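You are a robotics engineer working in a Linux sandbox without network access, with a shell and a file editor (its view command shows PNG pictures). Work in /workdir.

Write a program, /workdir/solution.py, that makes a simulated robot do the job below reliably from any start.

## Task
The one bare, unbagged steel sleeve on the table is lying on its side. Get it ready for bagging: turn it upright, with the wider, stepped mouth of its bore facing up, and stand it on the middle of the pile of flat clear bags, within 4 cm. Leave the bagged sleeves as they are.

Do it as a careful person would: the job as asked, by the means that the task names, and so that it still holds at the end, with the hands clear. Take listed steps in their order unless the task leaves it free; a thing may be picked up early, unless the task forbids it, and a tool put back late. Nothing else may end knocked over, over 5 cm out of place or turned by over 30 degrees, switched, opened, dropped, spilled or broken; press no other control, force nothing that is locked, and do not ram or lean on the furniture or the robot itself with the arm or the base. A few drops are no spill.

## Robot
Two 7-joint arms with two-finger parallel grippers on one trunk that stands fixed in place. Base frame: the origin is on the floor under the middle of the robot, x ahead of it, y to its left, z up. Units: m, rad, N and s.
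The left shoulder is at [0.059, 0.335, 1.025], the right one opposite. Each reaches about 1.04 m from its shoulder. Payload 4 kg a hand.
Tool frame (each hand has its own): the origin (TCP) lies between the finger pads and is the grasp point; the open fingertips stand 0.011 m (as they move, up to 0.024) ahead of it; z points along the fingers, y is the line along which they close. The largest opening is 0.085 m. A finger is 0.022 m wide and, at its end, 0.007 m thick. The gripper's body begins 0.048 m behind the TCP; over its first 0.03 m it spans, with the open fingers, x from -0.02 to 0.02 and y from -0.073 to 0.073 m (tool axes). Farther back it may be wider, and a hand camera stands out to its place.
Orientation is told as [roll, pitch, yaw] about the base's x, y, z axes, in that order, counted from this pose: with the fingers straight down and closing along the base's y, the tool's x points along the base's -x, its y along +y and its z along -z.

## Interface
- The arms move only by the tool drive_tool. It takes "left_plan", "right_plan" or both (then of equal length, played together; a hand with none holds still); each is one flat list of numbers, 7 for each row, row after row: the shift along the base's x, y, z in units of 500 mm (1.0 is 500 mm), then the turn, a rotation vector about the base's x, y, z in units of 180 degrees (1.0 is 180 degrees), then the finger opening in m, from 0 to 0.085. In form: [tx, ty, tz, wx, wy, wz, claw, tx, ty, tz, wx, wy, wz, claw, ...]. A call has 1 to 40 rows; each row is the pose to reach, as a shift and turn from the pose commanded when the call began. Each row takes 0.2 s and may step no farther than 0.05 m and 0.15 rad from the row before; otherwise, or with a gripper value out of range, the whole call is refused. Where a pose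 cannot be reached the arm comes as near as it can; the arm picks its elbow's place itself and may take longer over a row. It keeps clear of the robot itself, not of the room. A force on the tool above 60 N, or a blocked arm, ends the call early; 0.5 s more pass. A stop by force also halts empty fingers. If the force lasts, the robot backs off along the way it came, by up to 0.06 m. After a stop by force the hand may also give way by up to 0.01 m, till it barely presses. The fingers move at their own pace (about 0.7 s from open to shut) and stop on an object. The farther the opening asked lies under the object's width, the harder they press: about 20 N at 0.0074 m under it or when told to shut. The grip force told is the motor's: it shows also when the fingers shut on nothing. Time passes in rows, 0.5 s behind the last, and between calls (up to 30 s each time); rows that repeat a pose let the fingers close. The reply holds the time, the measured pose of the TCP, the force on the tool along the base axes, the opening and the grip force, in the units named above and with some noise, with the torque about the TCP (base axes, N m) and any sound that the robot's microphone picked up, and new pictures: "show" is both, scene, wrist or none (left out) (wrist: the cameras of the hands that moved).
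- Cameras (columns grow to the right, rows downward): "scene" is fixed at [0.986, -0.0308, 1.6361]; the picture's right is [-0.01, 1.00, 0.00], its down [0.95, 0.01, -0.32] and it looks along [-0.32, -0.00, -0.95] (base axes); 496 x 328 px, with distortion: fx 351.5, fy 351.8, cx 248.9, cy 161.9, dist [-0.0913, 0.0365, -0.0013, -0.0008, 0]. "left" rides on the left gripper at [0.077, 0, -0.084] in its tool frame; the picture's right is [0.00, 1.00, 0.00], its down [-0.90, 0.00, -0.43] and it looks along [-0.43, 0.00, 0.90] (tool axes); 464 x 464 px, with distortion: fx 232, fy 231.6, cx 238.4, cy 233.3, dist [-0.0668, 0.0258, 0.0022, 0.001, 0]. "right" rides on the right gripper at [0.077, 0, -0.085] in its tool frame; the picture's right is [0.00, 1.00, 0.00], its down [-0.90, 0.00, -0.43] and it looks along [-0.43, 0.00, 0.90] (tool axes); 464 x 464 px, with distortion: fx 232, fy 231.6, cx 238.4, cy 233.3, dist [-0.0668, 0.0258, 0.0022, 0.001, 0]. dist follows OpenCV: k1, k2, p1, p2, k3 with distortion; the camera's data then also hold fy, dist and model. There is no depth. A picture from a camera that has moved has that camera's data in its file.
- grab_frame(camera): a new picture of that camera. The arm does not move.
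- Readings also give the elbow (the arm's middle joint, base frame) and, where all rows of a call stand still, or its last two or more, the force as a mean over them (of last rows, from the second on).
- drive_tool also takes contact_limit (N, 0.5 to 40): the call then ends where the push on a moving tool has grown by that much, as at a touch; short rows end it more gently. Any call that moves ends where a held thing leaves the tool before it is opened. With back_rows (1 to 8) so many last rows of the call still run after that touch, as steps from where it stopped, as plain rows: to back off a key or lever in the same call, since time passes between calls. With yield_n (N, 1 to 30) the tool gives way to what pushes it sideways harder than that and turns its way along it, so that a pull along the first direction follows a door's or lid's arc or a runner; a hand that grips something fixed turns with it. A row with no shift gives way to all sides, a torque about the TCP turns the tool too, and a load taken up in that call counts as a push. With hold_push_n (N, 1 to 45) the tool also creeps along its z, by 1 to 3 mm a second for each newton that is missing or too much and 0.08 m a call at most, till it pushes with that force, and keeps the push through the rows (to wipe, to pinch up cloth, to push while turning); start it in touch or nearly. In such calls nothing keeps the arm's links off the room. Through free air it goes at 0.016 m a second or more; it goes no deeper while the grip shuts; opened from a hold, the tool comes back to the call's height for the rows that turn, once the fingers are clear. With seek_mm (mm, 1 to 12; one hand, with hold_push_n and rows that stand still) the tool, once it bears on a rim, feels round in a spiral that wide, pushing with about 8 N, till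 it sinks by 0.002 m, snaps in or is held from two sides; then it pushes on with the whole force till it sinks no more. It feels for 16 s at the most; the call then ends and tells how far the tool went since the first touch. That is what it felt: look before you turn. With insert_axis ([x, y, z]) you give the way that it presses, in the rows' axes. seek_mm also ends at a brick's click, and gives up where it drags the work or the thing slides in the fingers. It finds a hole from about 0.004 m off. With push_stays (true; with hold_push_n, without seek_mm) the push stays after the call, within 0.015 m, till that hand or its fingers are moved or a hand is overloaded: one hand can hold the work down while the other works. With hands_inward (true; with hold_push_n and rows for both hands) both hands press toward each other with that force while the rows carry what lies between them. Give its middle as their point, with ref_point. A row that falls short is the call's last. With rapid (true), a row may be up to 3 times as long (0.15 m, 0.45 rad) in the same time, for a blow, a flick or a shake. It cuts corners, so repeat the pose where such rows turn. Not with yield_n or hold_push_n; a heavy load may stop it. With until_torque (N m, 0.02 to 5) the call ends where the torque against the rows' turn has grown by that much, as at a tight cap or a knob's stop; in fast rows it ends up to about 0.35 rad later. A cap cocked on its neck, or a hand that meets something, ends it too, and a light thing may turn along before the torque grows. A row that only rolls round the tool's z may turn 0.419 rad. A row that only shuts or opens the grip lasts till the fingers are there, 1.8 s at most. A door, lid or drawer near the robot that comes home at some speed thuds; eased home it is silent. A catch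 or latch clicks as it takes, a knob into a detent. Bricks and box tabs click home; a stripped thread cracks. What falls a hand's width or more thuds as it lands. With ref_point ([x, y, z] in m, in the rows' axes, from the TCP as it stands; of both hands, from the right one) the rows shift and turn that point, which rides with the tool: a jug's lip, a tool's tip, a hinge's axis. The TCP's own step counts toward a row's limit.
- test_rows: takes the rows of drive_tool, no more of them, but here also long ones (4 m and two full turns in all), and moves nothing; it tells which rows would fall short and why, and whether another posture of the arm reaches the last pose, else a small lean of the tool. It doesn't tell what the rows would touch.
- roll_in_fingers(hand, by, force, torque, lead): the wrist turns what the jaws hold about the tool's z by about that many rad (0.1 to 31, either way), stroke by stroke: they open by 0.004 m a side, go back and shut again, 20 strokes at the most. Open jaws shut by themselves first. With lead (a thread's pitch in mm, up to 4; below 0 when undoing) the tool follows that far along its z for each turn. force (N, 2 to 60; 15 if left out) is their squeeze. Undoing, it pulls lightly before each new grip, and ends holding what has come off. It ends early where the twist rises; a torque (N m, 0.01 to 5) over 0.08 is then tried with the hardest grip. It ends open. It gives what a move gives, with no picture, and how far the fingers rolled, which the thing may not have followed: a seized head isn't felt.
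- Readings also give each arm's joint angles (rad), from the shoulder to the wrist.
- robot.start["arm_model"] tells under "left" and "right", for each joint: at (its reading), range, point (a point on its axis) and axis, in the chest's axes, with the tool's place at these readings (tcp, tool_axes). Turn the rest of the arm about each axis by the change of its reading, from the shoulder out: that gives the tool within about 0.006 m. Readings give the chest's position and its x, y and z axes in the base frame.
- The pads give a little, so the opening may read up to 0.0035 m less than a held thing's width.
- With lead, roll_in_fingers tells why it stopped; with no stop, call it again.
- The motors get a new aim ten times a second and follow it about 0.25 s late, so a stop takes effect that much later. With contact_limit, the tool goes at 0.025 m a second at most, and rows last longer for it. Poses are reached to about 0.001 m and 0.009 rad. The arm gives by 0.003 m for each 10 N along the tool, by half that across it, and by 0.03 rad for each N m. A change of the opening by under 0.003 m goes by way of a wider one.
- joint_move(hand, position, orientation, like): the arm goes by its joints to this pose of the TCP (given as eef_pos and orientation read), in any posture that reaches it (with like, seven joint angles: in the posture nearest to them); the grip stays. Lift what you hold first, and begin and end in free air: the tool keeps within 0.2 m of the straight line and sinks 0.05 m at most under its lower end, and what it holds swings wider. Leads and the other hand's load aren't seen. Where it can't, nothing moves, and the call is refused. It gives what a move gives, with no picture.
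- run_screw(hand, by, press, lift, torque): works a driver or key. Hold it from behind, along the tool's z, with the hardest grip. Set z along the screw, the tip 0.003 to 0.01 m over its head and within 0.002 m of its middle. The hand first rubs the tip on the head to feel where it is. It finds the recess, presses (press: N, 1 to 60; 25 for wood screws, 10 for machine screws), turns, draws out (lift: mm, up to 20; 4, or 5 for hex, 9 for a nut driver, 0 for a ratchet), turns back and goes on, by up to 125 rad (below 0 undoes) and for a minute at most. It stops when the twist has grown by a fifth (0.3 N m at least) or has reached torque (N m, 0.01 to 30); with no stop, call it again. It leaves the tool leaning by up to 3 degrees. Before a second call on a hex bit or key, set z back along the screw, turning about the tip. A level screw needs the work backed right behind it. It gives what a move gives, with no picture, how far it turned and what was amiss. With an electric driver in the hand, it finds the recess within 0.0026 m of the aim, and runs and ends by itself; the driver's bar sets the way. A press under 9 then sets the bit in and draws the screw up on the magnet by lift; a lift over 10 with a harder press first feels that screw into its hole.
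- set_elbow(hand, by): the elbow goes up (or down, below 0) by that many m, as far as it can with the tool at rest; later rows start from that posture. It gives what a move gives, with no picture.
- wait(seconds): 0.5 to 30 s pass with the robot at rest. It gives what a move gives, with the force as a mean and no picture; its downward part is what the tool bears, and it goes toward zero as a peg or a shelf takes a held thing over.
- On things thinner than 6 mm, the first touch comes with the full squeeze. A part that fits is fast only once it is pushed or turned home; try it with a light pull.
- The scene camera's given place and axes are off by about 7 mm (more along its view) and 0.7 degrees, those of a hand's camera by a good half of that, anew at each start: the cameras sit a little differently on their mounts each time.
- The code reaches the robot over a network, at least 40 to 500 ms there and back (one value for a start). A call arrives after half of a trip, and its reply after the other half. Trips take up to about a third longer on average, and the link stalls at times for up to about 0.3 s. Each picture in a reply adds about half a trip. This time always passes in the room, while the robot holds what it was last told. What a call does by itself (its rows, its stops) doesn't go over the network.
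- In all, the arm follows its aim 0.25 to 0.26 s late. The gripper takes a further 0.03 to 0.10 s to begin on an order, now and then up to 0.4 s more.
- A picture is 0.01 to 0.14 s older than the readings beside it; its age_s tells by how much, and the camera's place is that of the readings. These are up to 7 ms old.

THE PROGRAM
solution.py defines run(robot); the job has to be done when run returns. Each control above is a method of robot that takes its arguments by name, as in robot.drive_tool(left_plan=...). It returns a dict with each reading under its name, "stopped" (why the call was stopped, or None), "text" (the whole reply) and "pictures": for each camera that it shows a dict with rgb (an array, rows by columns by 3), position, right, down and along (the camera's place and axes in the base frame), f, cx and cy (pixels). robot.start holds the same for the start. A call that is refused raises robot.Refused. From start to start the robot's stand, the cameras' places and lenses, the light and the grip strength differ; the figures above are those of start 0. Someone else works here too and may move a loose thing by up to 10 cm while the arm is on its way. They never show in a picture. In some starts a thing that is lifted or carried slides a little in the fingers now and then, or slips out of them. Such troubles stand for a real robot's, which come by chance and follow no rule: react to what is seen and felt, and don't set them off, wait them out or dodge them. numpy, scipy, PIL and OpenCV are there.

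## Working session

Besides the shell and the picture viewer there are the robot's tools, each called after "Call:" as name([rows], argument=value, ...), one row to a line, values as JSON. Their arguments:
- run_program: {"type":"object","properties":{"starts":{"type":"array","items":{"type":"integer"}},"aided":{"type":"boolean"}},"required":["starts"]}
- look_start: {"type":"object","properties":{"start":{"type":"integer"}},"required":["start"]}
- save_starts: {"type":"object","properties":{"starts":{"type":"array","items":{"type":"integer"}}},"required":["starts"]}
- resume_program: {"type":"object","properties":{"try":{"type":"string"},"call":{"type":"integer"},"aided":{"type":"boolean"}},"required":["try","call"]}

Start 0 reads:
time_s: 0.0
left_eef_pos: [0.5104, 0.1866, 0.96]
left_orientation: [0.0, 0.0, 0.0]
left_ft_force: [-0.6, 0.0, 0.5]
left_moment: [0.01, -0.01, 0.04]
left_opening: 0.085
left_finger_force: 0.1
left_joint angles: [-0.199, 0.602, -0.833, 1.524, 0.463, 1.222, 2.436]
left_elbow: [0.2904, 0.3838, 1.3766]
right_eef_pos: [0.5009, -0.21, 1.0074]
right_orientation: [0.0, 0.0, 0.0]
right_ft_force: [0.6, 0.1, -0.2]
right_moment: [-0.01, 0.01, -0.01]
right_opening: 0.0852
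right_finger_force: 0.2
right_joint angles: [-0.333, 0.569, -0.991, 1.478, 0.48, 1.353, 2.452]
right_elbow: [0.2684, -0.4135, 1.3842]
chest position: [0.0, -0.0, 1.0246]
chest axes: [[1.0, -0.0002, 0.0], [0.0002, 1.0, 0.0], [0.0, 0.0, 1.0]]
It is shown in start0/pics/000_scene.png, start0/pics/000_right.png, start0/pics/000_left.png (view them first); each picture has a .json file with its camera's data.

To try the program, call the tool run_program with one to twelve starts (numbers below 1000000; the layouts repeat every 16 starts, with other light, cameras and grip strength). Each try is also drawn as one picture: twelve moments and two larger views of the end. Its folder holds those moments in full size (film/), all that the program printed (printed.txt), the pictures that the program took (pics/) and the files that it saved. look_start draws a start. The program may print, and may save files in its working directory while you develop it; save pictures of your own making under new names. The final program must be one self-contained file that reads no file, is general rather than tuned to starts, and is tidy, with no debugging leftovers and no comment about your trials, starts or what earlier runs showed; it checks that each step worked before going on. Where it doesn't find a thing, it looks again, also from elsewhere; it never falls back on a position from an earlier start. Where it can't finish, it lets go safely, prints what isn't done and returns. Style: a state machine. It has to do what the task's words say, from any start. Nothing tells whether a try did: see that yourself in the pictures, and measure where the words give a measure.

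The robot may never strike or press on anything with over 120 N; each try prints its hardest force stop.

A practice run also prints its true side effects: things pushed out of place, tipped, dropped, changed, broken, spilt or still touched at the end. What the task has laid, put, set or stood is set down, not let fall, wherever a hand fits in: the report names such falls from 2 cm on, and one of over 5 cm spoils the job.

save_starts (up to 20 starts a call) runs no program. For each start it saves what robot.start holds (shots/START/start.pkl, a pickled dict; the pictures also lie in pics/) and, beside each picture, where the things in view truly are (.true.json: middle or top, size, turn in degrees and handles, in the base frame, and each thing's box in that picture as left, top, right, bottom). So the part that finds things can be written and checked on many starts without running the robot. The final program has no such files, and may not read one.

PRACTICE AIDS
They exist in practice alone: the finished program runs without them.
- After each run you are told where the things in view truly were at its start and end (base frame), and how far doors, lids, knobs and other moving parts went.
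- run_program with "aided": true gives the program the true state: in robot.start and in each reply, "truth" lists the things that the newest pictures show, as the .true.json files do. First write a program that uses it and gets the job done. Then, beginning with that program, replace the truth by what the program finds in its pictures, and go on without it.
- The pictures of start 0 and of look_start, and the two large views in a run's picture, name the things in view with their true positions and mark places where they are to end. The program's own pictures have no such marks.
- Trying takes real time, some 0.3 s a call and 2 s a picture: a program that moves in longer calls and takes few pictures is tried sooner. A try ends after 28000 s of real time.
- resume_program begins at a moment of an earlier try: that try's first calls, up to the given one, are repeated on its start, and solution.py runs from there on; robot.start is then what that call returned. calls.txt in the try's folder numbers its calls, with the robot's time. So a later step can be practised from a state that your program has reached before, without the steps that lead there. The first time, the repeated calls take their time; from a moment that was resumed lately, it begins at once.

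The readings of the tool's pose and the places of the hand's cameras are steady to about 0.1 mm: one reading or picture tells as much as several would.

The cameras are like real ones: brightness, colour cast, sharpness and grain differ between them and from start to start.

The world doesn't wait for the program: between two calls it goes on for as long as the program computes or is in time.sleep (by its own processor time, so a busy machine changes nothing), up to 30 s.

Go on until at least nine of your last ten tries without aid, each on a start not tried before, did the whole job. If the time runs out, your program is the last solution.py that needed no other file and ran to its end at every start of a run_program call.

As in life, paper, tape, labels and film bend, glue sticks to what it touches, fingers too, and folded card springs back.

```bash
cd /workdir; ls -laR . | head -50; cat start0/pics/*.json; nproc; free -g; python3 -c "import cv2, scipy, numpy; print(cv2.__version__, scipy.__version__, numpy.__version__)"
```

```text
.:
total 16
drwxr-xr-x  4 agent agent 4096 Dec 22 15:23 .
drwxr-xr-x 22 root  root  4096 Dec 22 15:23 ..
drwxr-xr-x  2 agent agent 4096 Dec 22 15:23 pics
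drwxr-xr-x  3 agent agent 4096 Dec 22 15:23 start0

./pics:
total 8
drwxr-xr-x 2 agent agent 4096 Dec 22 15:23 .
drwxr-xr-x 4 agent agent 4096 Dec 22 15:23 ..

./start0:
total 12
drwxr-xr-x 3 agent agent 4096 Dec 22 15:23 .
drwxr-xr-x 4 agent agent 4096 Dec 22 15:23 ..
drwxr-xr-x 2 agent agent 4096 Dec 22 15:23 pics

./start0/pics:
total 756
drwxr-xr-x 2 agent agent   4096 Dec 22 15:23 .
drwxr-xr-x 3 agent agent   4096 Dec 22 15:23 ..
-rw-r--r-- 1 agent agent    269 Jan  1  1970 000_left.json
-rw-r--r-- 1 agent agent 257706 Jan  1  1970 000_left.png
-rw-r--r-- 1 agent agent    272 Jan  1  1970 000_right.json
-rw-r--r-- 1 agent agent 253102 Jan  1  1970 000_right.png
-rw-r--r-- 1 agent agent    278 Jan  1  1970 000_scene.json
-rw-r--r-- 1 agent agent 241195 Jan  1  1970 000_scene.png
{"position": [0.4336, 0.1859, 1.045], "right": [0.0001, 1.0, 0.0003], "down": [0.9024, -0.0002, 0.431], "along": [0.431, 0.0003, -0.9024], "f": 232.0, "cx": 238.4, "cy": 233.3, "fy": 231.6, "dist": [-0.0668, 0.0258, 0.0022, 0.001, 0], "model": "radial", "age_s": 0.092}{"position": [0.4236, -0.2102, 1.0923], "right": [0.0007, 1.0, 0.0008], "down": [0.9028, -0.001, 0.4302], "along": [0.4302, 0.0004, -0.9028], "f": 232.0, "cx": 238.4, "cy": 233.3, "fy": 231.6, "dist": [-0.0668, 0.0258, 0.0022, 0.001, 0], "model": "radial", "age_s": 0.101}{"position": [0.986, -0.0308, 1.6361], "right": [-0.0133, 0.9999, 0.0], "down": [0.9464, 0.0126, -0.3227], "along": [-0.3227, -0.0043, -0.9465], "f": 351.5, "cx": 248.9, "cy": 161.9, "fy": 351.8, "dist": [-0.0913, 0.0365, -0.0013, -0.0008, 0], "model": "radial", "age_s": 0.113}2
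               total        used        free      shared  buff/cache   available
Mem:               3           0           3           0           0           3
Swap:              0           0           0
4.12.0 1.16.1 2.3.5
```

View /workdir/start0/pics/000_scene.png

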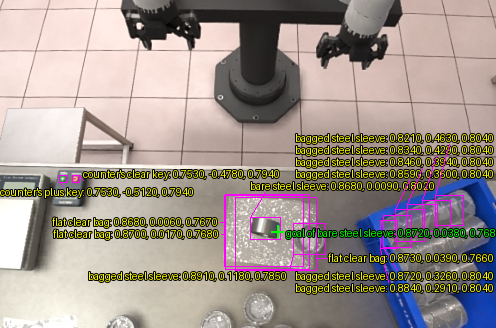

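View /workdir/start0/pics/000_right.png

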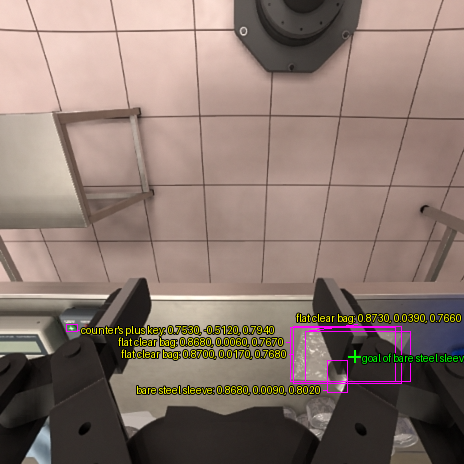

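View /workdir/start0/pics/000_left.png

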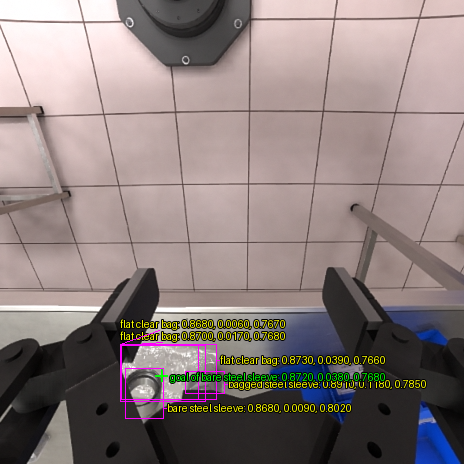

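Call:
save_starts(starts=[0,1,2,3,4,5,6,7,8,9,10,11,12,13,14,15])

```text
shots/0: start.pkl, pics/000_scene.true.json, pics/000_right.true.json, pics/000_left.true.json
shots/1: start.pkl, pics/000_scene.true.json, pics/000_right.true.json, pics/000_left.true.json
shots/2: start.pkl, pics/000_scene.true.json, pics/000_right.true.json, pics/000_left.true.json
shots/3: start.pkl, pics/000_scene.true.json, pics/000_right.true.json, pics/000_left.true.json
shots/4: start.pkl, pics/000_scene.true.json, pics/000_right.true.json, pics/000_left.true.json
shots/5: start.pkl, pics/000_scene.true.json, pics/000_right.true.json, pics/000_left.true.json
shots/6: start.pkl, pics/000_scene.true.json, pics/000_right.true.json, pics/000_left.true.json
shots/7: start.pkl, pics/000_scene.true.json, pics/000_right.true.json, pics/000_left.true.json
shots/8: start.pkl, pics/000_scene.true.json, pics/000_right.true.json, pics/000_left.true.json
shots/9: start.pkl, pics/000_scene.true.json, pics/000_right.true.json, pics/000_left.true.json
shots/10: start.pkl, pics/000_scene.true.json, pics/000_right.true.json, pics/000_left.true.json
shots/11: start.pkl, pics/000_scene.true.json, pics/000_right.true.json, pics/000_left.true.json
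shots/12: start.pkl, pics/000_scene.true.json, pics/000_right.true.json, pics/000_left.true.json
shots/13: start.pkl, pics/000_scene.true.json, pics/000_right.true.json, pics/000_left.true.json
shots/14: start.pkl, pics/000_scene.true.json, pics/000_right.true.json, pics/000_left.true.json
shots/15: start.pkl, pics/000_scene.true.json, pics/000_right.true.json, pics/000_left.true.json
```

```bash
cd /workdir; ls shots/0 shots/0/pics; cat shots/0/pics/000_scene.true.json; echo; python3 -c "
import pickle
d=pickle.load(open('shots/0/start.pkl','rb'))
for k,v in d.items():
    if k=='pictures':
        for c,p in v.items():
            print(c,{a:(b if a!='rgb' else b.shape) for a,b in p.items()})
    else: print(k,v)
"
```

```text
shots/0:
pics
start.pkl

shots/0/pics:
000_left.json
000_left.png
000_left.true.json
000_right.json
000_right.png
000_right.true.json
000_scene.json
000_scene.png
000_scene.true.json
{"time_s": 0.0, "things": [{"name": "bare steel sleeve", "centre": [0.868, 0.009, 0.802], "size": [0.068, 0.068, 0.035], "yaw": -103.0, "tilt": 90, "foot_top_z": [0.765, 0.839], "box": [250, 217, 280, 239]}, {"name": "pile of clear bags", "top": [0.872, 0.038, 0.768], "size": [0.25, 0.17], "yaw": -96.0}, {"name": "bagged steel sleeve", "centre": [0.872, 0.326, 0.804], "size": [0.07, 0.07, 0.036], "yaw": -160.0, "tilt": 90, "foot_top_z": [0.763, 0.845], "box": [383, 215, 411, 247]}, {"name": "bagged steel sleeve", "centre": [0.884, 0.291, 0.804], "size": [0.07, 0.07, 0.036], "yaw": -160.0, "tilt": 90, "foot_top_z": [0.755, 0.852], "box": [380, 220, 397, 248]}, {"name": "bagged steel sleeve", "centre": [0.859, 0.36, 0.804], "size": [0.07, 0.07, 0.036], "yaw": -128.0, "tilt": 90, "foot_top_z": [0.769, 0.839], "box": [395, 209, 424, 241]}, {"name": "bagged steel sleeve",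 "centre": [0.891, 0.118, 0.785], "size": [0.07, 0.07, 0.036], "yaw": -90.0, "tilt": 3, "foot_top_z": [0.765, 0.805], "box": [293, 223, 325, 254]}, {"name": "bagged steel sleeve", "centre": [0.846, 0.394, 0.804], "size": [0.07, 0.07, 0.036], "yaw": -160.0, "tilt": 90, "foot_top_z": [0.763, 0.845], "box": [407, 204, 437, 236]}, {"name": "counter's clear key", "centre": [0.753, -0.478, 0.794], "handles": [[0.753, -0.478, 0.796]], "moves": "slides", "axis": [0.0, 0.0, -1.0], "now": -0.0, "shut_open": [0.0, 0.002], "box": [72, 175, 79, 182]}, {"name": "bagged steel sleeve", "centre": [0.834, 0.429, 0.804], "size": [0.07, 0.07, 0.036], "yaw": 20.0, "tilt": 90, "foot_top_z": [0.763, 0.845], "box": [422, 200, 450, 231]}, {"name": "flat clear bag", "centre": [0.873, 0.039, 0.766], "corners": [[0.964, 0.129, 0.765], [0.8, 0.145, 0.765], [0.782, -0.046, 0.765], [0.946, -0.062, 0.765]], "top_z": 0.767, "box": [235, 197, 316, 270]}, {"name": "flat clear bag", "centre": [0.87, 0.017, 0.768], "corners": [[0.964, 0.104, 0.768], [0.8, 0.125, 0.766], [0.777, -0.065, 0.767], [0.94, -0.085, 0.767]], "top_z": 0.77, "box": [225, 194, 309, 269]}, {"name": "flat clear bag", "centre": [0.868, 0.006, 0.767], "corners": [[0.956, 0.099, 0.767], [0.792, 0.109, 0.766], [0.78, -0.082, 0.765], [0.945, -0.092, 0.765]], "top_z": 0.768, "box": [224, 195, 303, 266]}, {"name": "bagged steel sleeve", "centre": [0.821, 0.463, 0.804], "size": [0.07, 0.07, 0.036], "yaw": 52.0, "tilt": 90, "foot_top_z": [0.769, 0.839], "box": [435, 195, 463, 225]}, {"name": "counter's plus key", "centre": [0.753, -0.512, 0.794], "handles": [[0.753, -0.512, 0.796]], "moves": "slides", "axis": [0.0, 0.0, -1.0], "now": -0.0, "shut_open": [0.0, 0.002], "box": [59, 175, 67, 182]}]}
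stopped None
text time_s: 0.0
left_eef_pos: [0.5104, 0.1866, 0.96]
left_orientation: [0.0, 0.0, 0.0]
left_ft_force: [-0.6, 0.0, 0.5]
left_moment: [0.01, -0.01, 0.04]
left_opening: 0.085
left_finger_force: 0.1
left_joint angles: [-0.199, 0.602, -0.833, 1.524, 0.463, 1.222, 2.436]
left_elbow: [0.2904, 0.3838, 1.3766]
right_eef_pos: [0.5009, -0.21, 1.0074]
right_orientation: [0.0, 0.0, 0.0]
right_ft_force: [0.6, 0.1, -0.2]
right_moment: [-0.01, 0.01, -0.01]
right_opening: 0.0852
right_finger_force: 0.2
right_joint angles: [-0.333, 0.569, -0.991, 1.478, 0.48, 1.353, 2.452]
right_elbow: [0.2684, -0.4135, 1.3842]
chest position: [0.0, -0.0, 1.0246]
chest axes: [[1.0, -0.0002, 0.0], [0.0002, 1.0, 0.0], [0.0, 0.0, 1.0]]
time_s 0.0
left_eef_pos [0.5104, 0.1866, 0.96]
left_orientation [0.0, 0.0, 0.0]
left_ft_force [-0.6, 0.0, 0.5]
left_moment [0.01, -0.01, 0.04]
left_opening 0.085
left_finger_force 0.1
left_joint angles [-0.199, 0.602, -0.833, 1.524, 0.463, 1.222, 2.436]
left_elbow [0.2904, 0.3838, 1.3766]
right_eef_pos [0.5009, -0.21, 1.0074]
right_orientation [0.0, 0.0, 0.0]
right_ft_force [0.6, 0.1, -0.2]
right_moment [-0.01, 0.01, -0.01]
right_opening 0.0852
right_finger_force 0.2
right_joint angles [-0.333, 0.569, -0.991, 1.478, 0.48, 1.353, 2.452]
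right_elbow [0.2684, -0.4135, 1.3842]
chest position [0.0, -0.0, 1.0246]
chest axes [[1.0, -0.0002, 0.0], [0.0002, 1.0, 0.0], [0.0, 0.0, 1.0]]
scene {'position': array([ 0.986 , -0.0308,  1.6361]), 'right': array([-0.0133,  0.9999,  0.    ]), 'down': array([ 0.9464,  0.0126, -0.3227]), 'along': array([-0.3227, -0.0043, -0.9465]), 'f': 351.5, 'cx': 248.9, 'cy': 161.9, 'fy': 351.8, 'dist': array([-0.0913,  0.0365, -0.0013, -0.0008,  0.    ]), 'model': 'radial', 'age_s': 0.113, 'rgb': (328, 496, 3)}
right {'position': array([ 0.4236, -0.2102,  1.0923]), 'right': array([7.e-04, 1.e+00, 8.e-04]), 'down': array([ 0.9028, -0.001 ,  0.4302]), 'along': array([ 4.302e-01,  4.000e-04, -9.028e-01]), 'f': 232.0, 'cx': 238.4, 'cy': 233.3, 'fy': 231.6, 'dist': array([-0.0668,  0.0258,  0.0022,  0.001 ,  0.    ]), 'model': 'radial', 'age_s': 0.101, 'rgb': (464, 464, 3)}
left {'position': array([0.4336, 0.1859, 1.045 ]), 'right': array([1.e-04, 1.e+00, 3.e-04]), 'down': array([ 9.024e-01, -2.000e-04,  4.310e-01]), 'along': array([ 4.310e-01,  3.000e-04, -9.024e-01]), 'f': 232.0, 'cx': 238.4, 'cy': 233.3, 'fy': 231.6, 'dist': array([-0.0668,  0.0258,  0.0022,  0.001 ,  0.    ]), 'model': 'radial', 'age_s': 0.092, 'rgb': (464, 464, 3)}
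arm_model {'left': {'at': [-0.19897, 0.60249, -0.83252, 1.52297, 0.46251, 1.22138, 2.43578], 'range': [[-3.05433, 3.05433], [-2.19911, 2.19911], [-3.05433, 3.05433], [0.03491, 2.53073], [-3.05433, 3.05433], [-2.04204, 2.04204], [-3.05433, 3.05433]], 'point': [[0.06, 0.33, -0.1284], [0.0589, 0.3353, 0.0], [0.1745, 0.3651, 0.1733], [0.2885, 0.3837, 0.3493], [0.4346, 0.2517, 0.2808], [0.5103, 0.187, 0.2447], [0.5103, 0.1868, 0.0772]], 'axis': [[0.0, 0.0, -1.0], [-0.1977, 0.9803, 0.0], [0.5555, 0.112, 0.8239], [0.4643, 0.7802, -0.4192], [0.7155, -0.6094, -0.3415], [0.6484, 0.7613, 0.0002], [0.0007, -0.0004, -1.0]], 'slides': [False, False, False, False, False, False, False], 'tcp': [0.5104, 0.1868, -0.0649], 'tool_axes': [[-1.0, -0.0002, -0.0007], [-0.0002, 1.0, -0.0004], [0.0007, -0.0004, -1.0]]}, 'right': {'at': [-0.33283, 0.56985, -0.99135, 1.47794, 0.48066, 1.35298, 2.45184], 'range': [[-3.05433, 3.05433], [-2.19911, 2.19911], [-3.05433, 3.05433], [0.03491, 2.53073], [-3.05433, 3.05433], [-2.04204, 2.04204], [-3.05433, 3.05433]], 'point': [[0.06, -0.33, -0.1284], [0.0582, -0.3351, 0.0], [0.1634, -0.3782, 0.1771], [0.2676, -0.4105, 0.3572], [0.4215, -0.2763, 0.315], [0.5012, -0.2104, 0.2921], [0.5011, -0.2102, 0.1247]], 'axis': [[0.0, 0.0, 1.0], [0.3268, 0.9451, 0.0], [-0.5098, 0.1763, -0.842], [-0.487, 0.7477, 0.4514], [-0.7533, -0.6211, 0.2161], [-0.6361, 0.7716, 0.0], [0.0, 0.0, 1.0]], 'slides': [False, False, False, False, False, False, False], 'tcp': [0.5011, -0.2102, -0.0174], 'tool_axes': [[-1.0, 0.0002, 0.0], [0.0002, 1.0, 0.0], [0.0, 0.0, -1.0]]}}
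```

```bash
cd /workdir; mkdir -p w; python3 -c "
import pickle,cv2,numpy as np
for g in range(4):
    ims=[]
    for s in range(4*g,4*g+4):
        d=pickle.load(open(f'shots/{s}/start.pkl','rb'))
        im=cv2.resize(d['pictures']['scene']['rgb'][:,:,::-1],None,fx=2,fy=2,interpolation=cv2.INTER_CUBIC)
        cv2.putText(im,str(s),(10,30),0,1,(0,0,255),2)
        ims.append(im)
    cv2.imwrite(f'w/sc{g}.png',np.vstack([np.hstack(ims[:2]),np.hstack(ims[2:])]))
"
```

```text
(no output)
```

View /workdir/w/sc0.png

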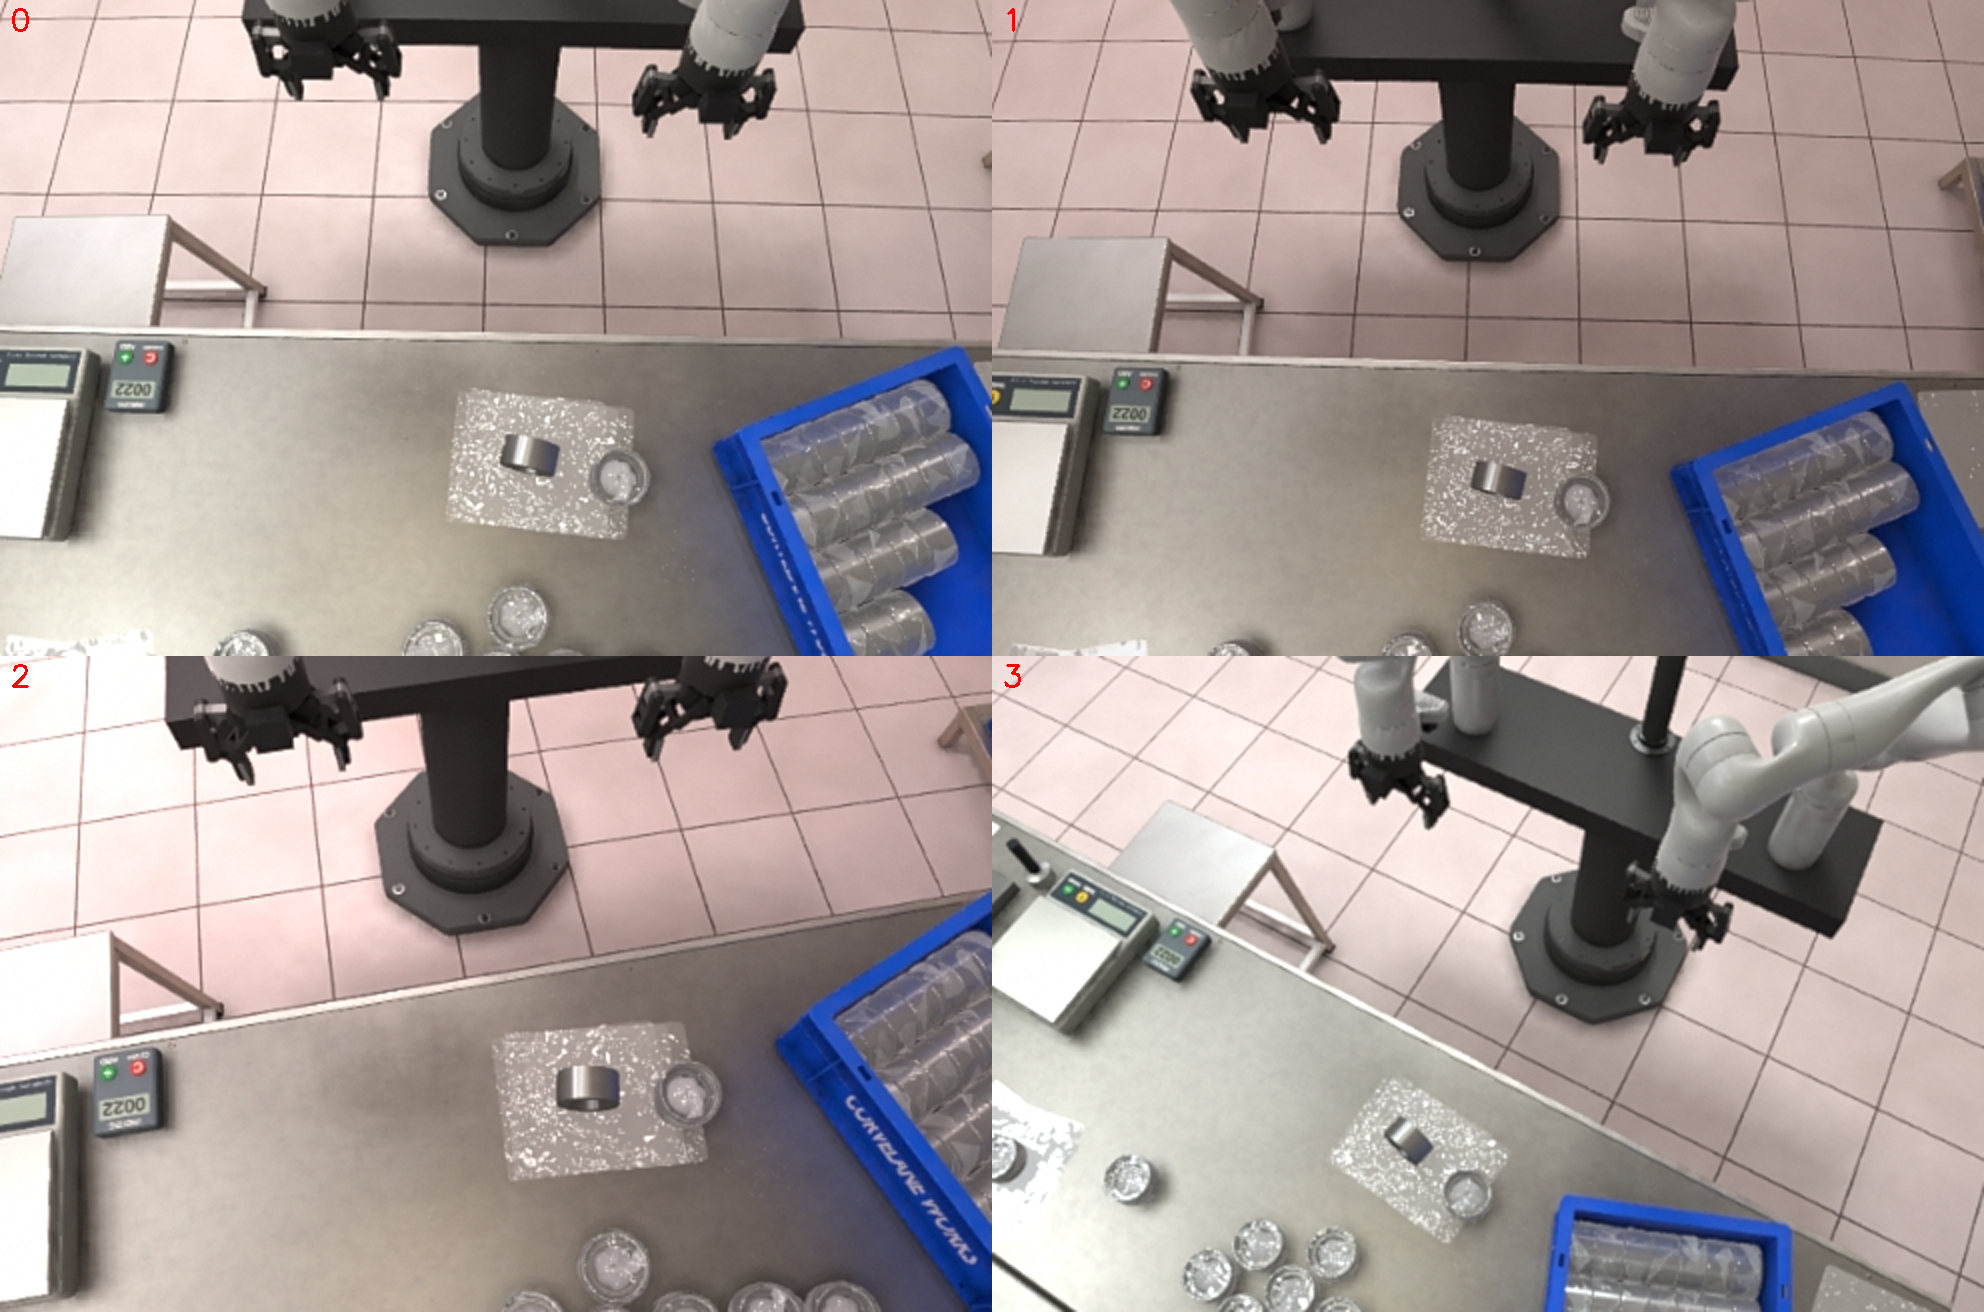

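View /workdir/w/sc1.png

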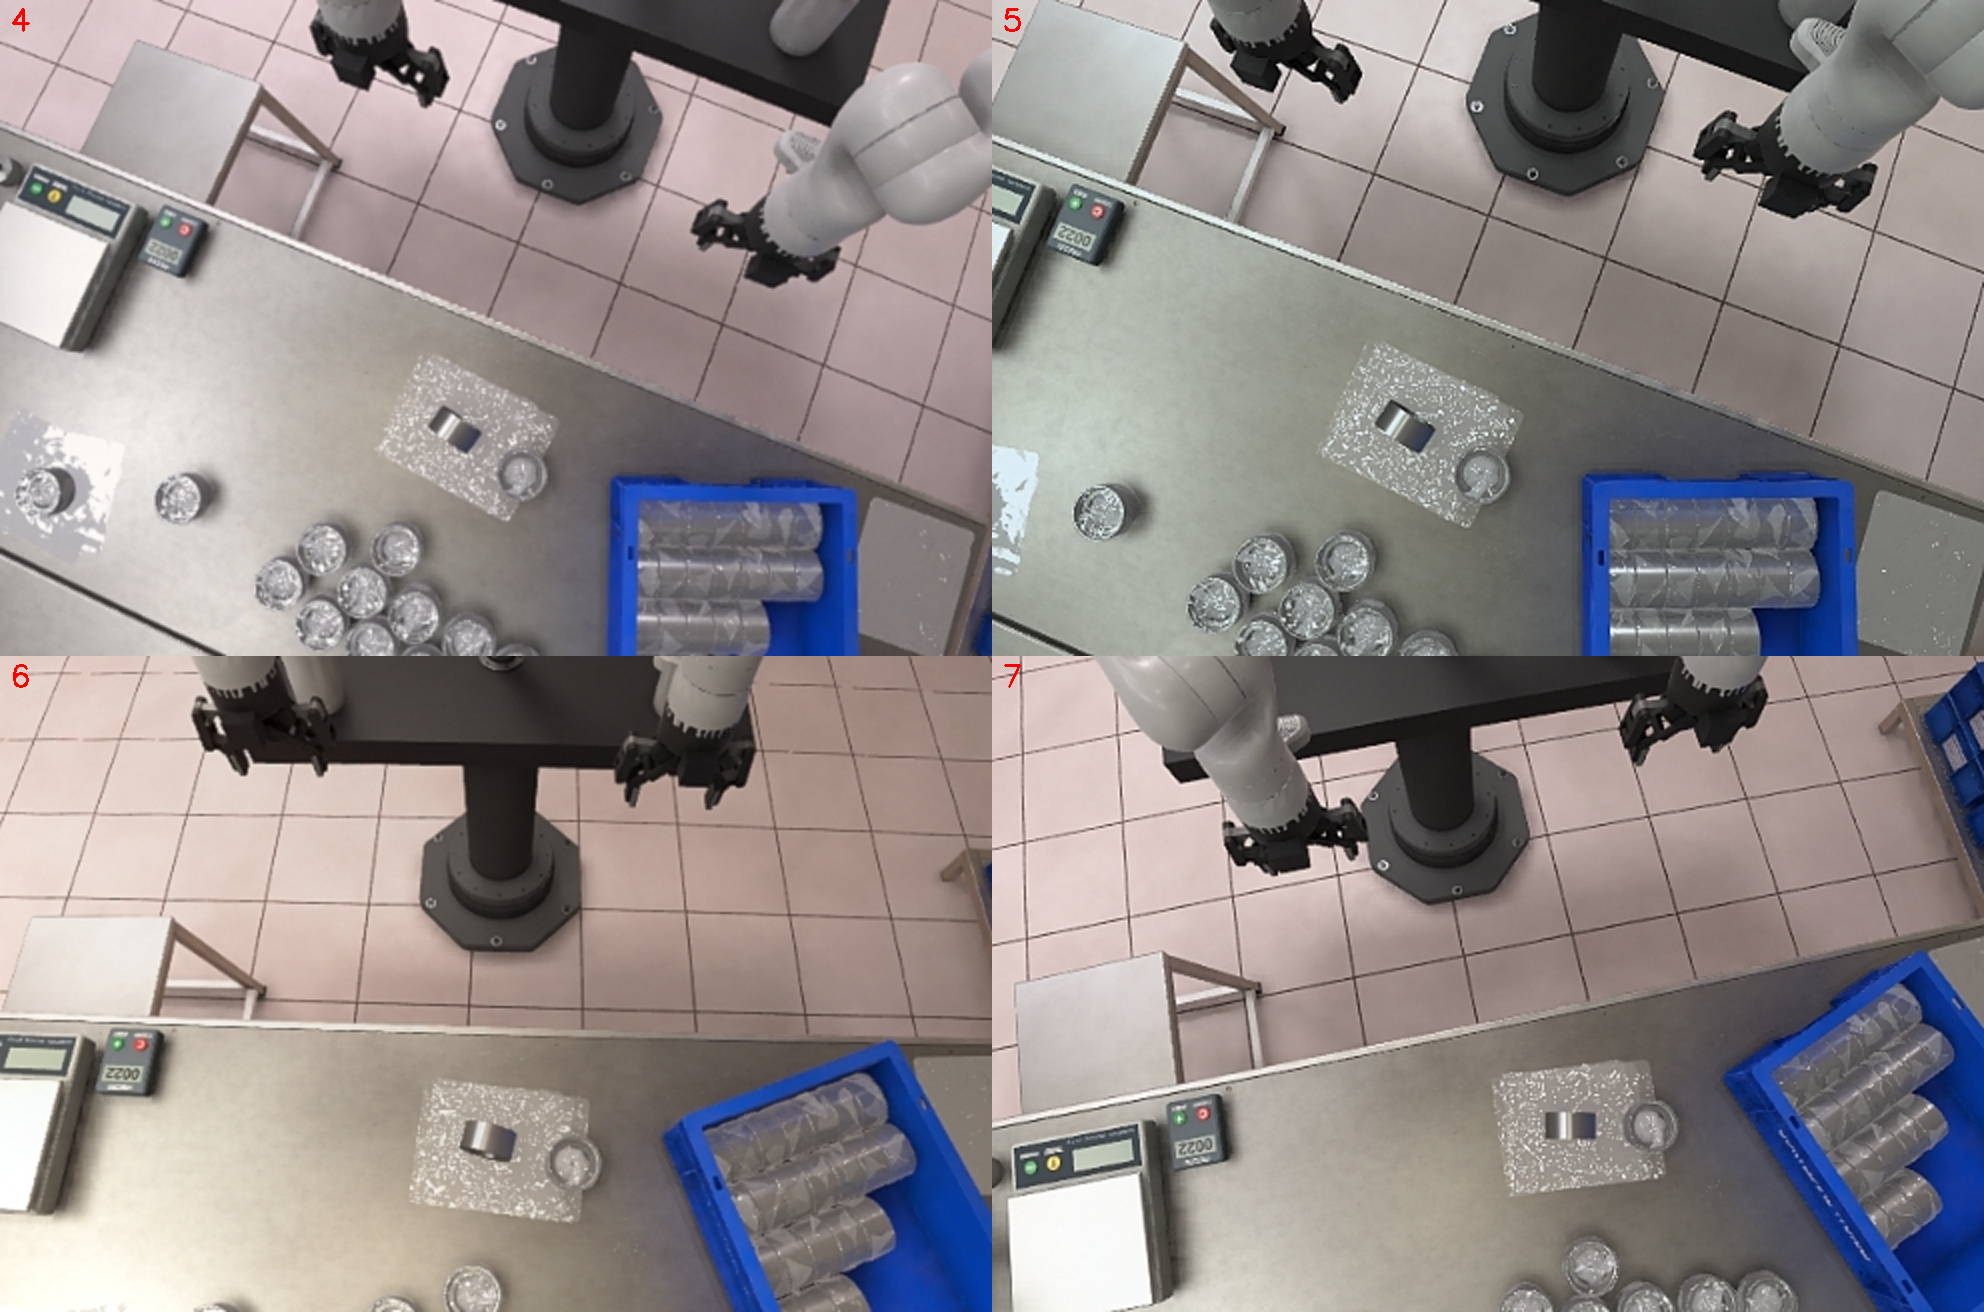

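View /workdir/w/sc2.png

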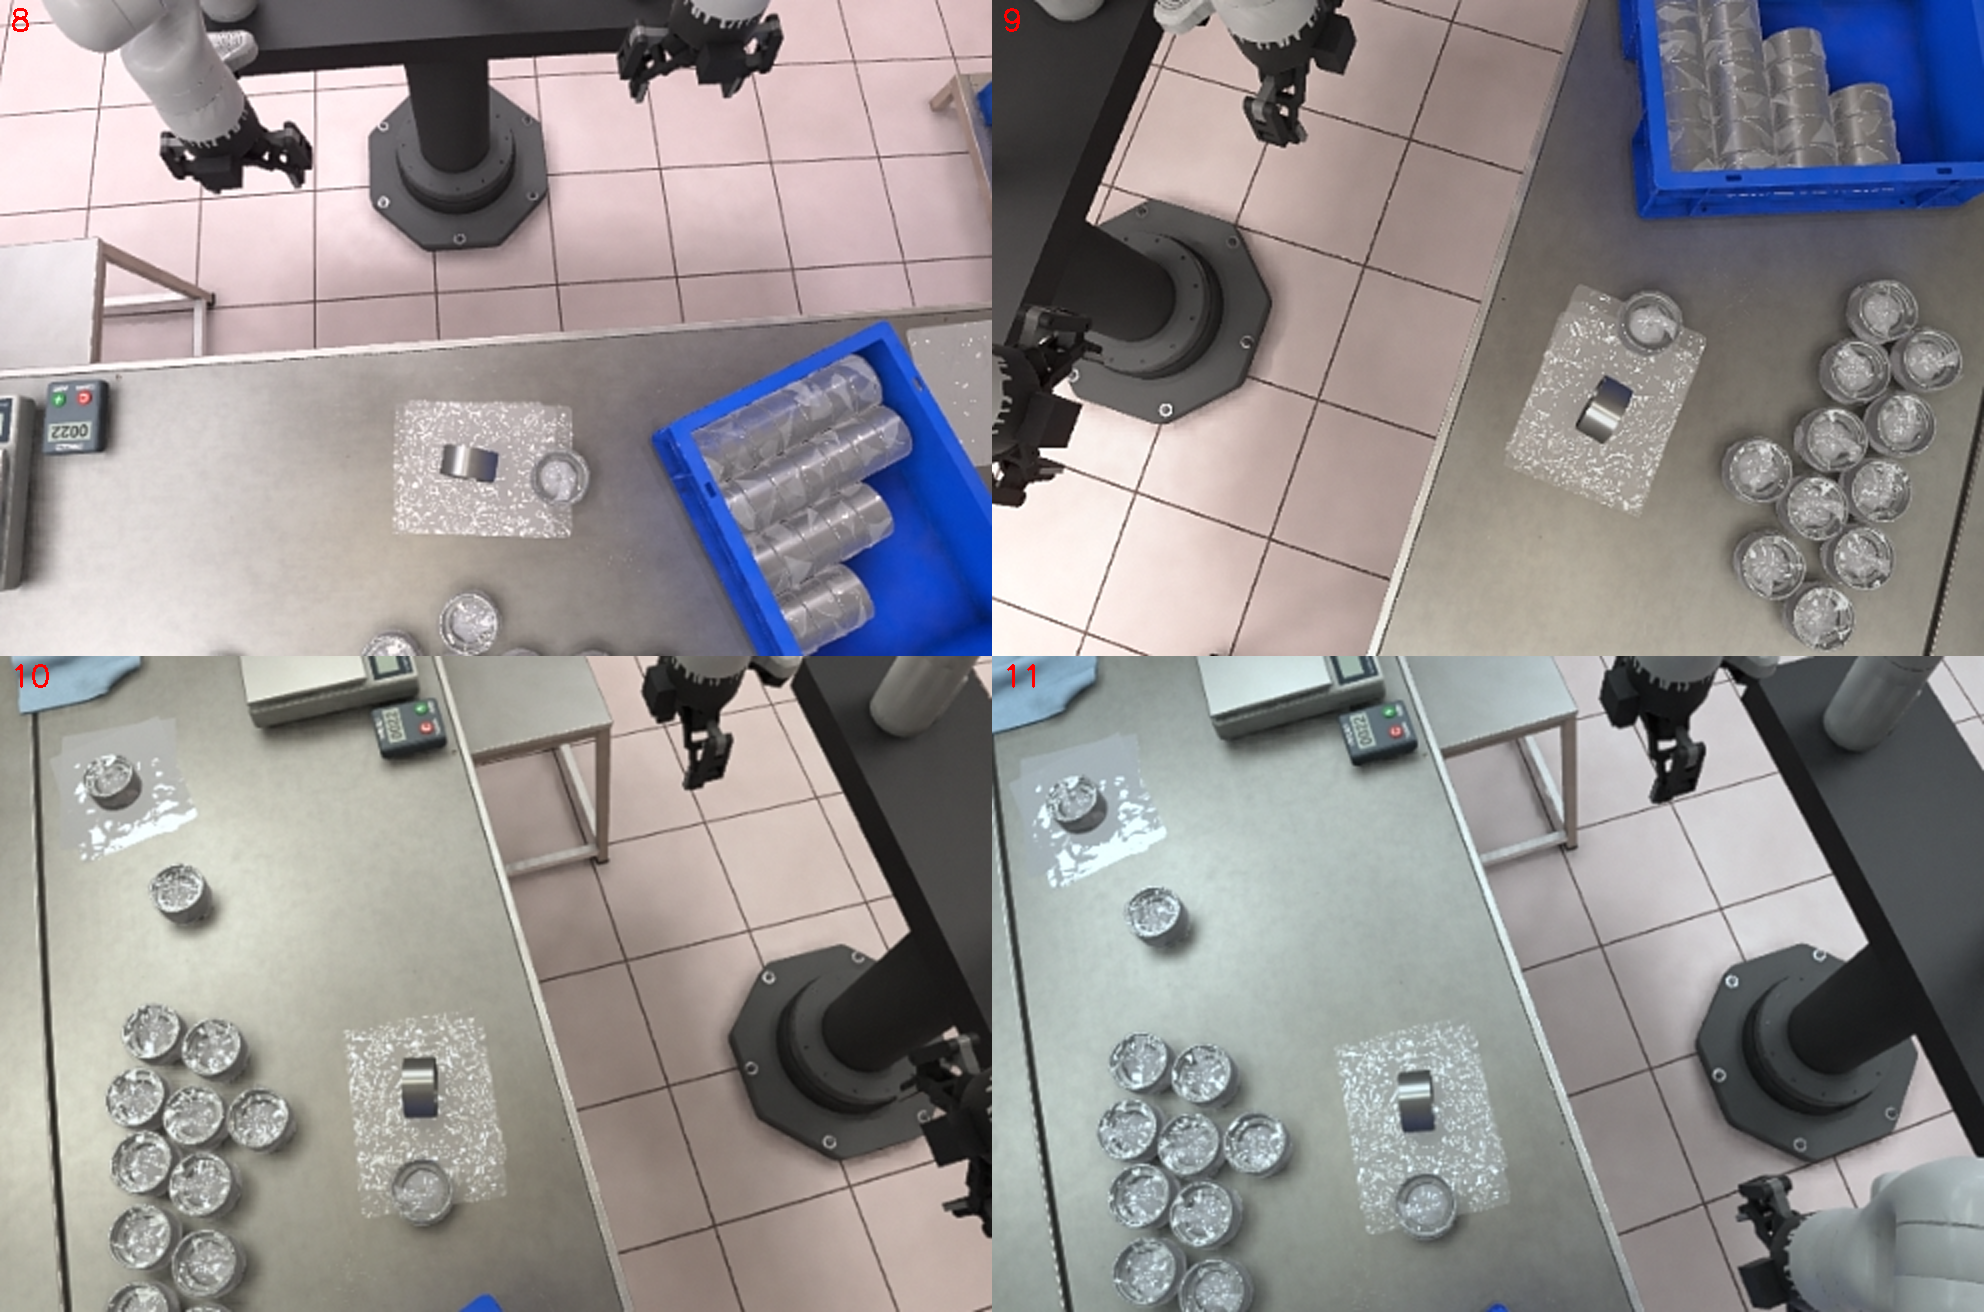

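View /workdir/w/sc3.png

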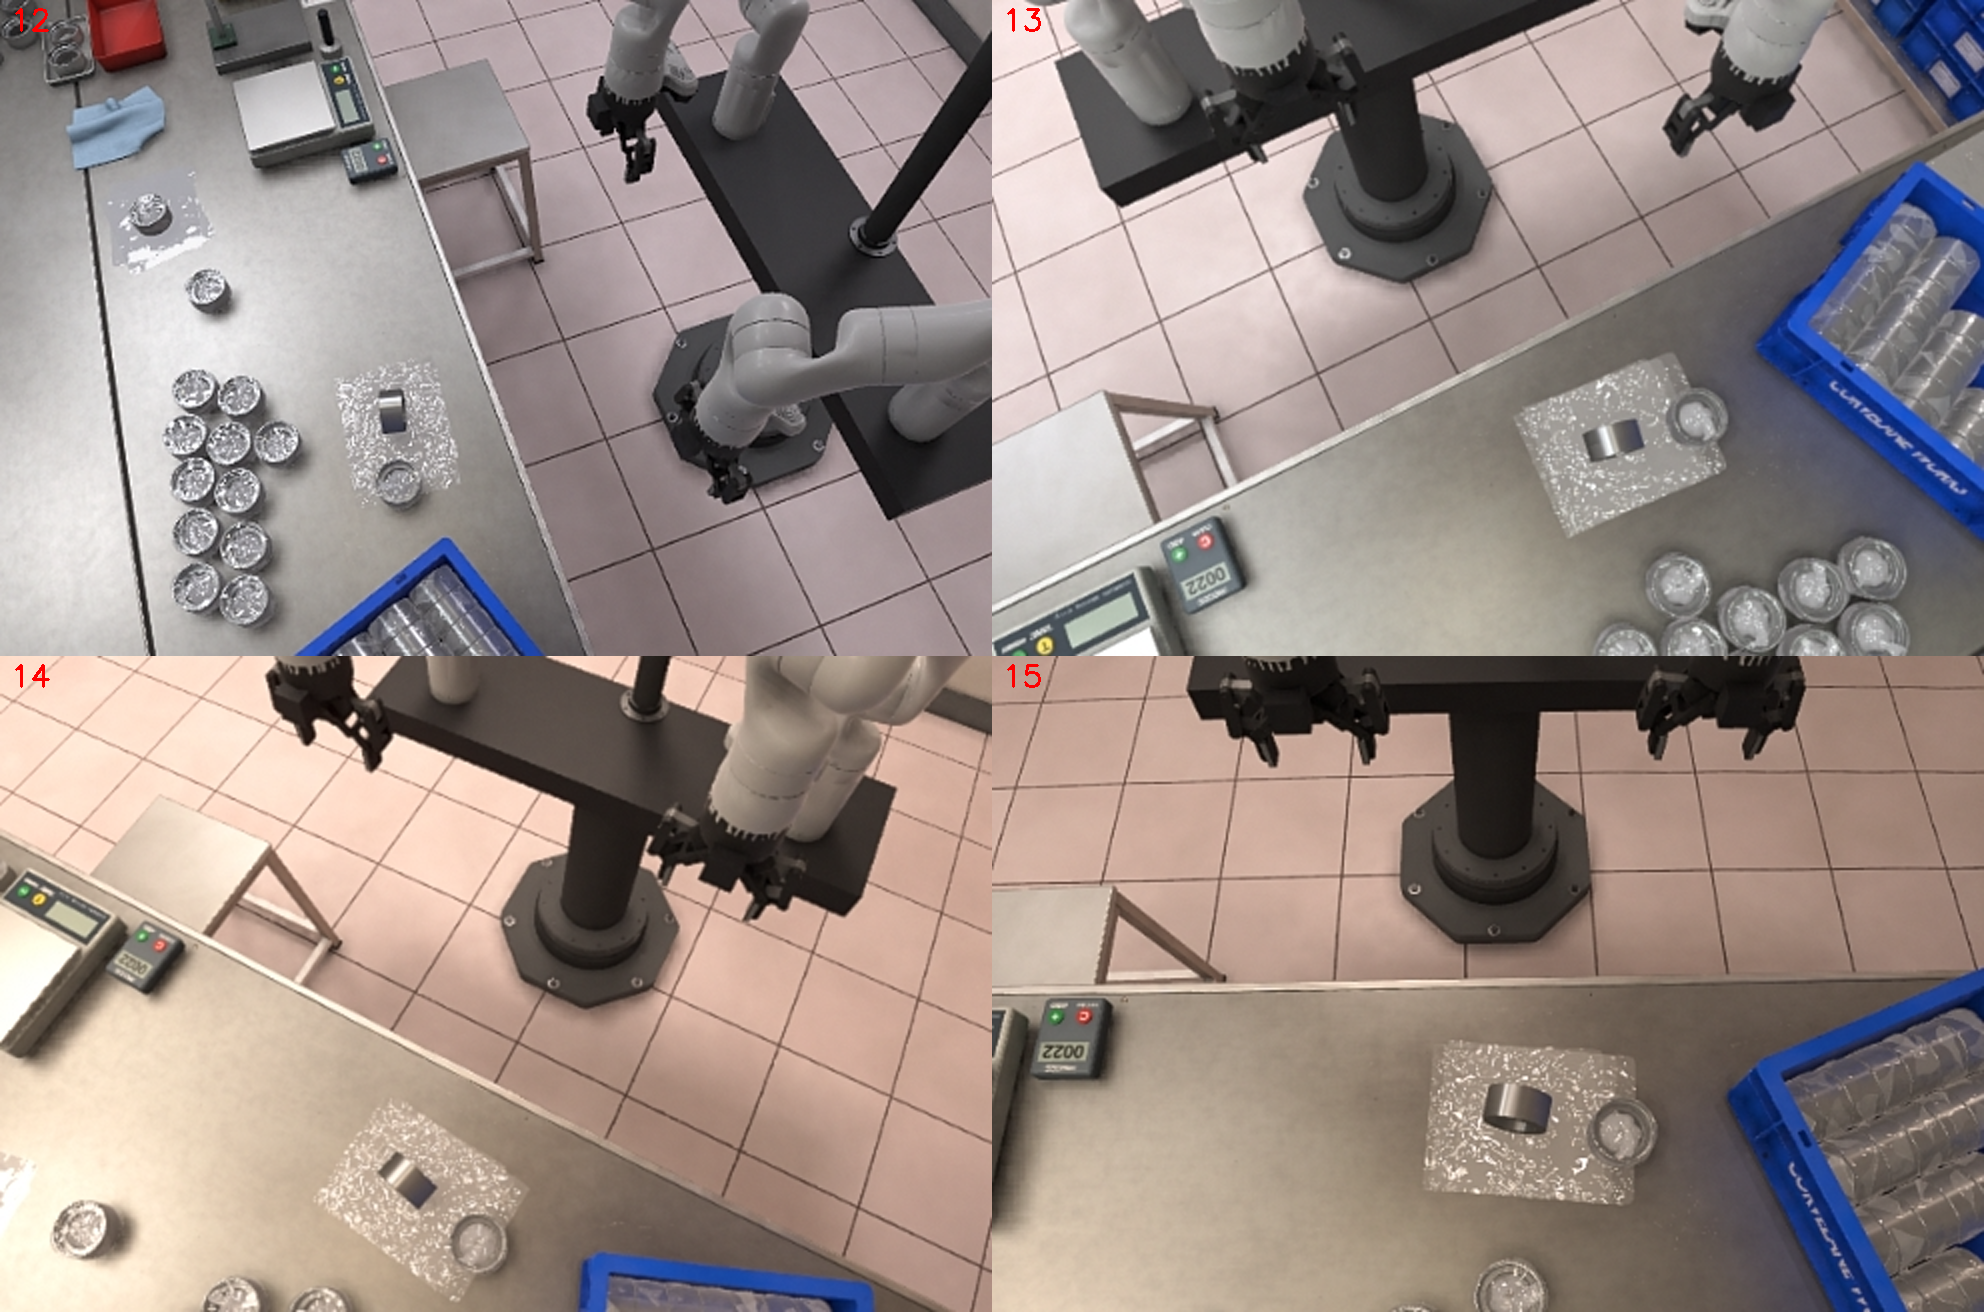

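```bash
cd /workdir; python3 -c "
import json,pickle,numpy as np
for s in range(16):
    d=pickle.load(open(f'shots/{s}/start.pkl','rb'))
    T={}
    seen=set()
    print('---',s,d['scene']['position'],d['scene']['along'],d['scene']['f'],d['scene']['rgb'],d['left_eef_pos'],d['right_eef_pos'],d['chest position'], d['left']['f'])
    for c in ['scene','left','right']:
        for t in json.load(open(f'shots/{s}/pics/000_{c}.true.json'))['things']:
            key=(t['name'],str(t.get('centre',t.get('top'))))
            if key in seen: continue
            seen.add(key)
            if 'key' in t['name']: continue
            if t['name']=='flat clear bag':
                print('     bag',t['centre'],t['top_z']);continue
            if t['name'].startswith('bagged') and t['tilt']>60: continue
            print('  ',c,{k:v for k,v in t.items() if k not in ('box',)})
"
```

```text
Traceback (most recent call last):
  File "<string>", line 7, in <module>
    print('---',s,d['scene']['position'],d['scene']['along'],d['scene']['f'],d['scene']['rgb'],d['left_eef_pos'],d['right_eef_pos'],d['chest position'], d['left']['f'])
                  ~^^^^^^^^^
KeyError: 'scene'
```

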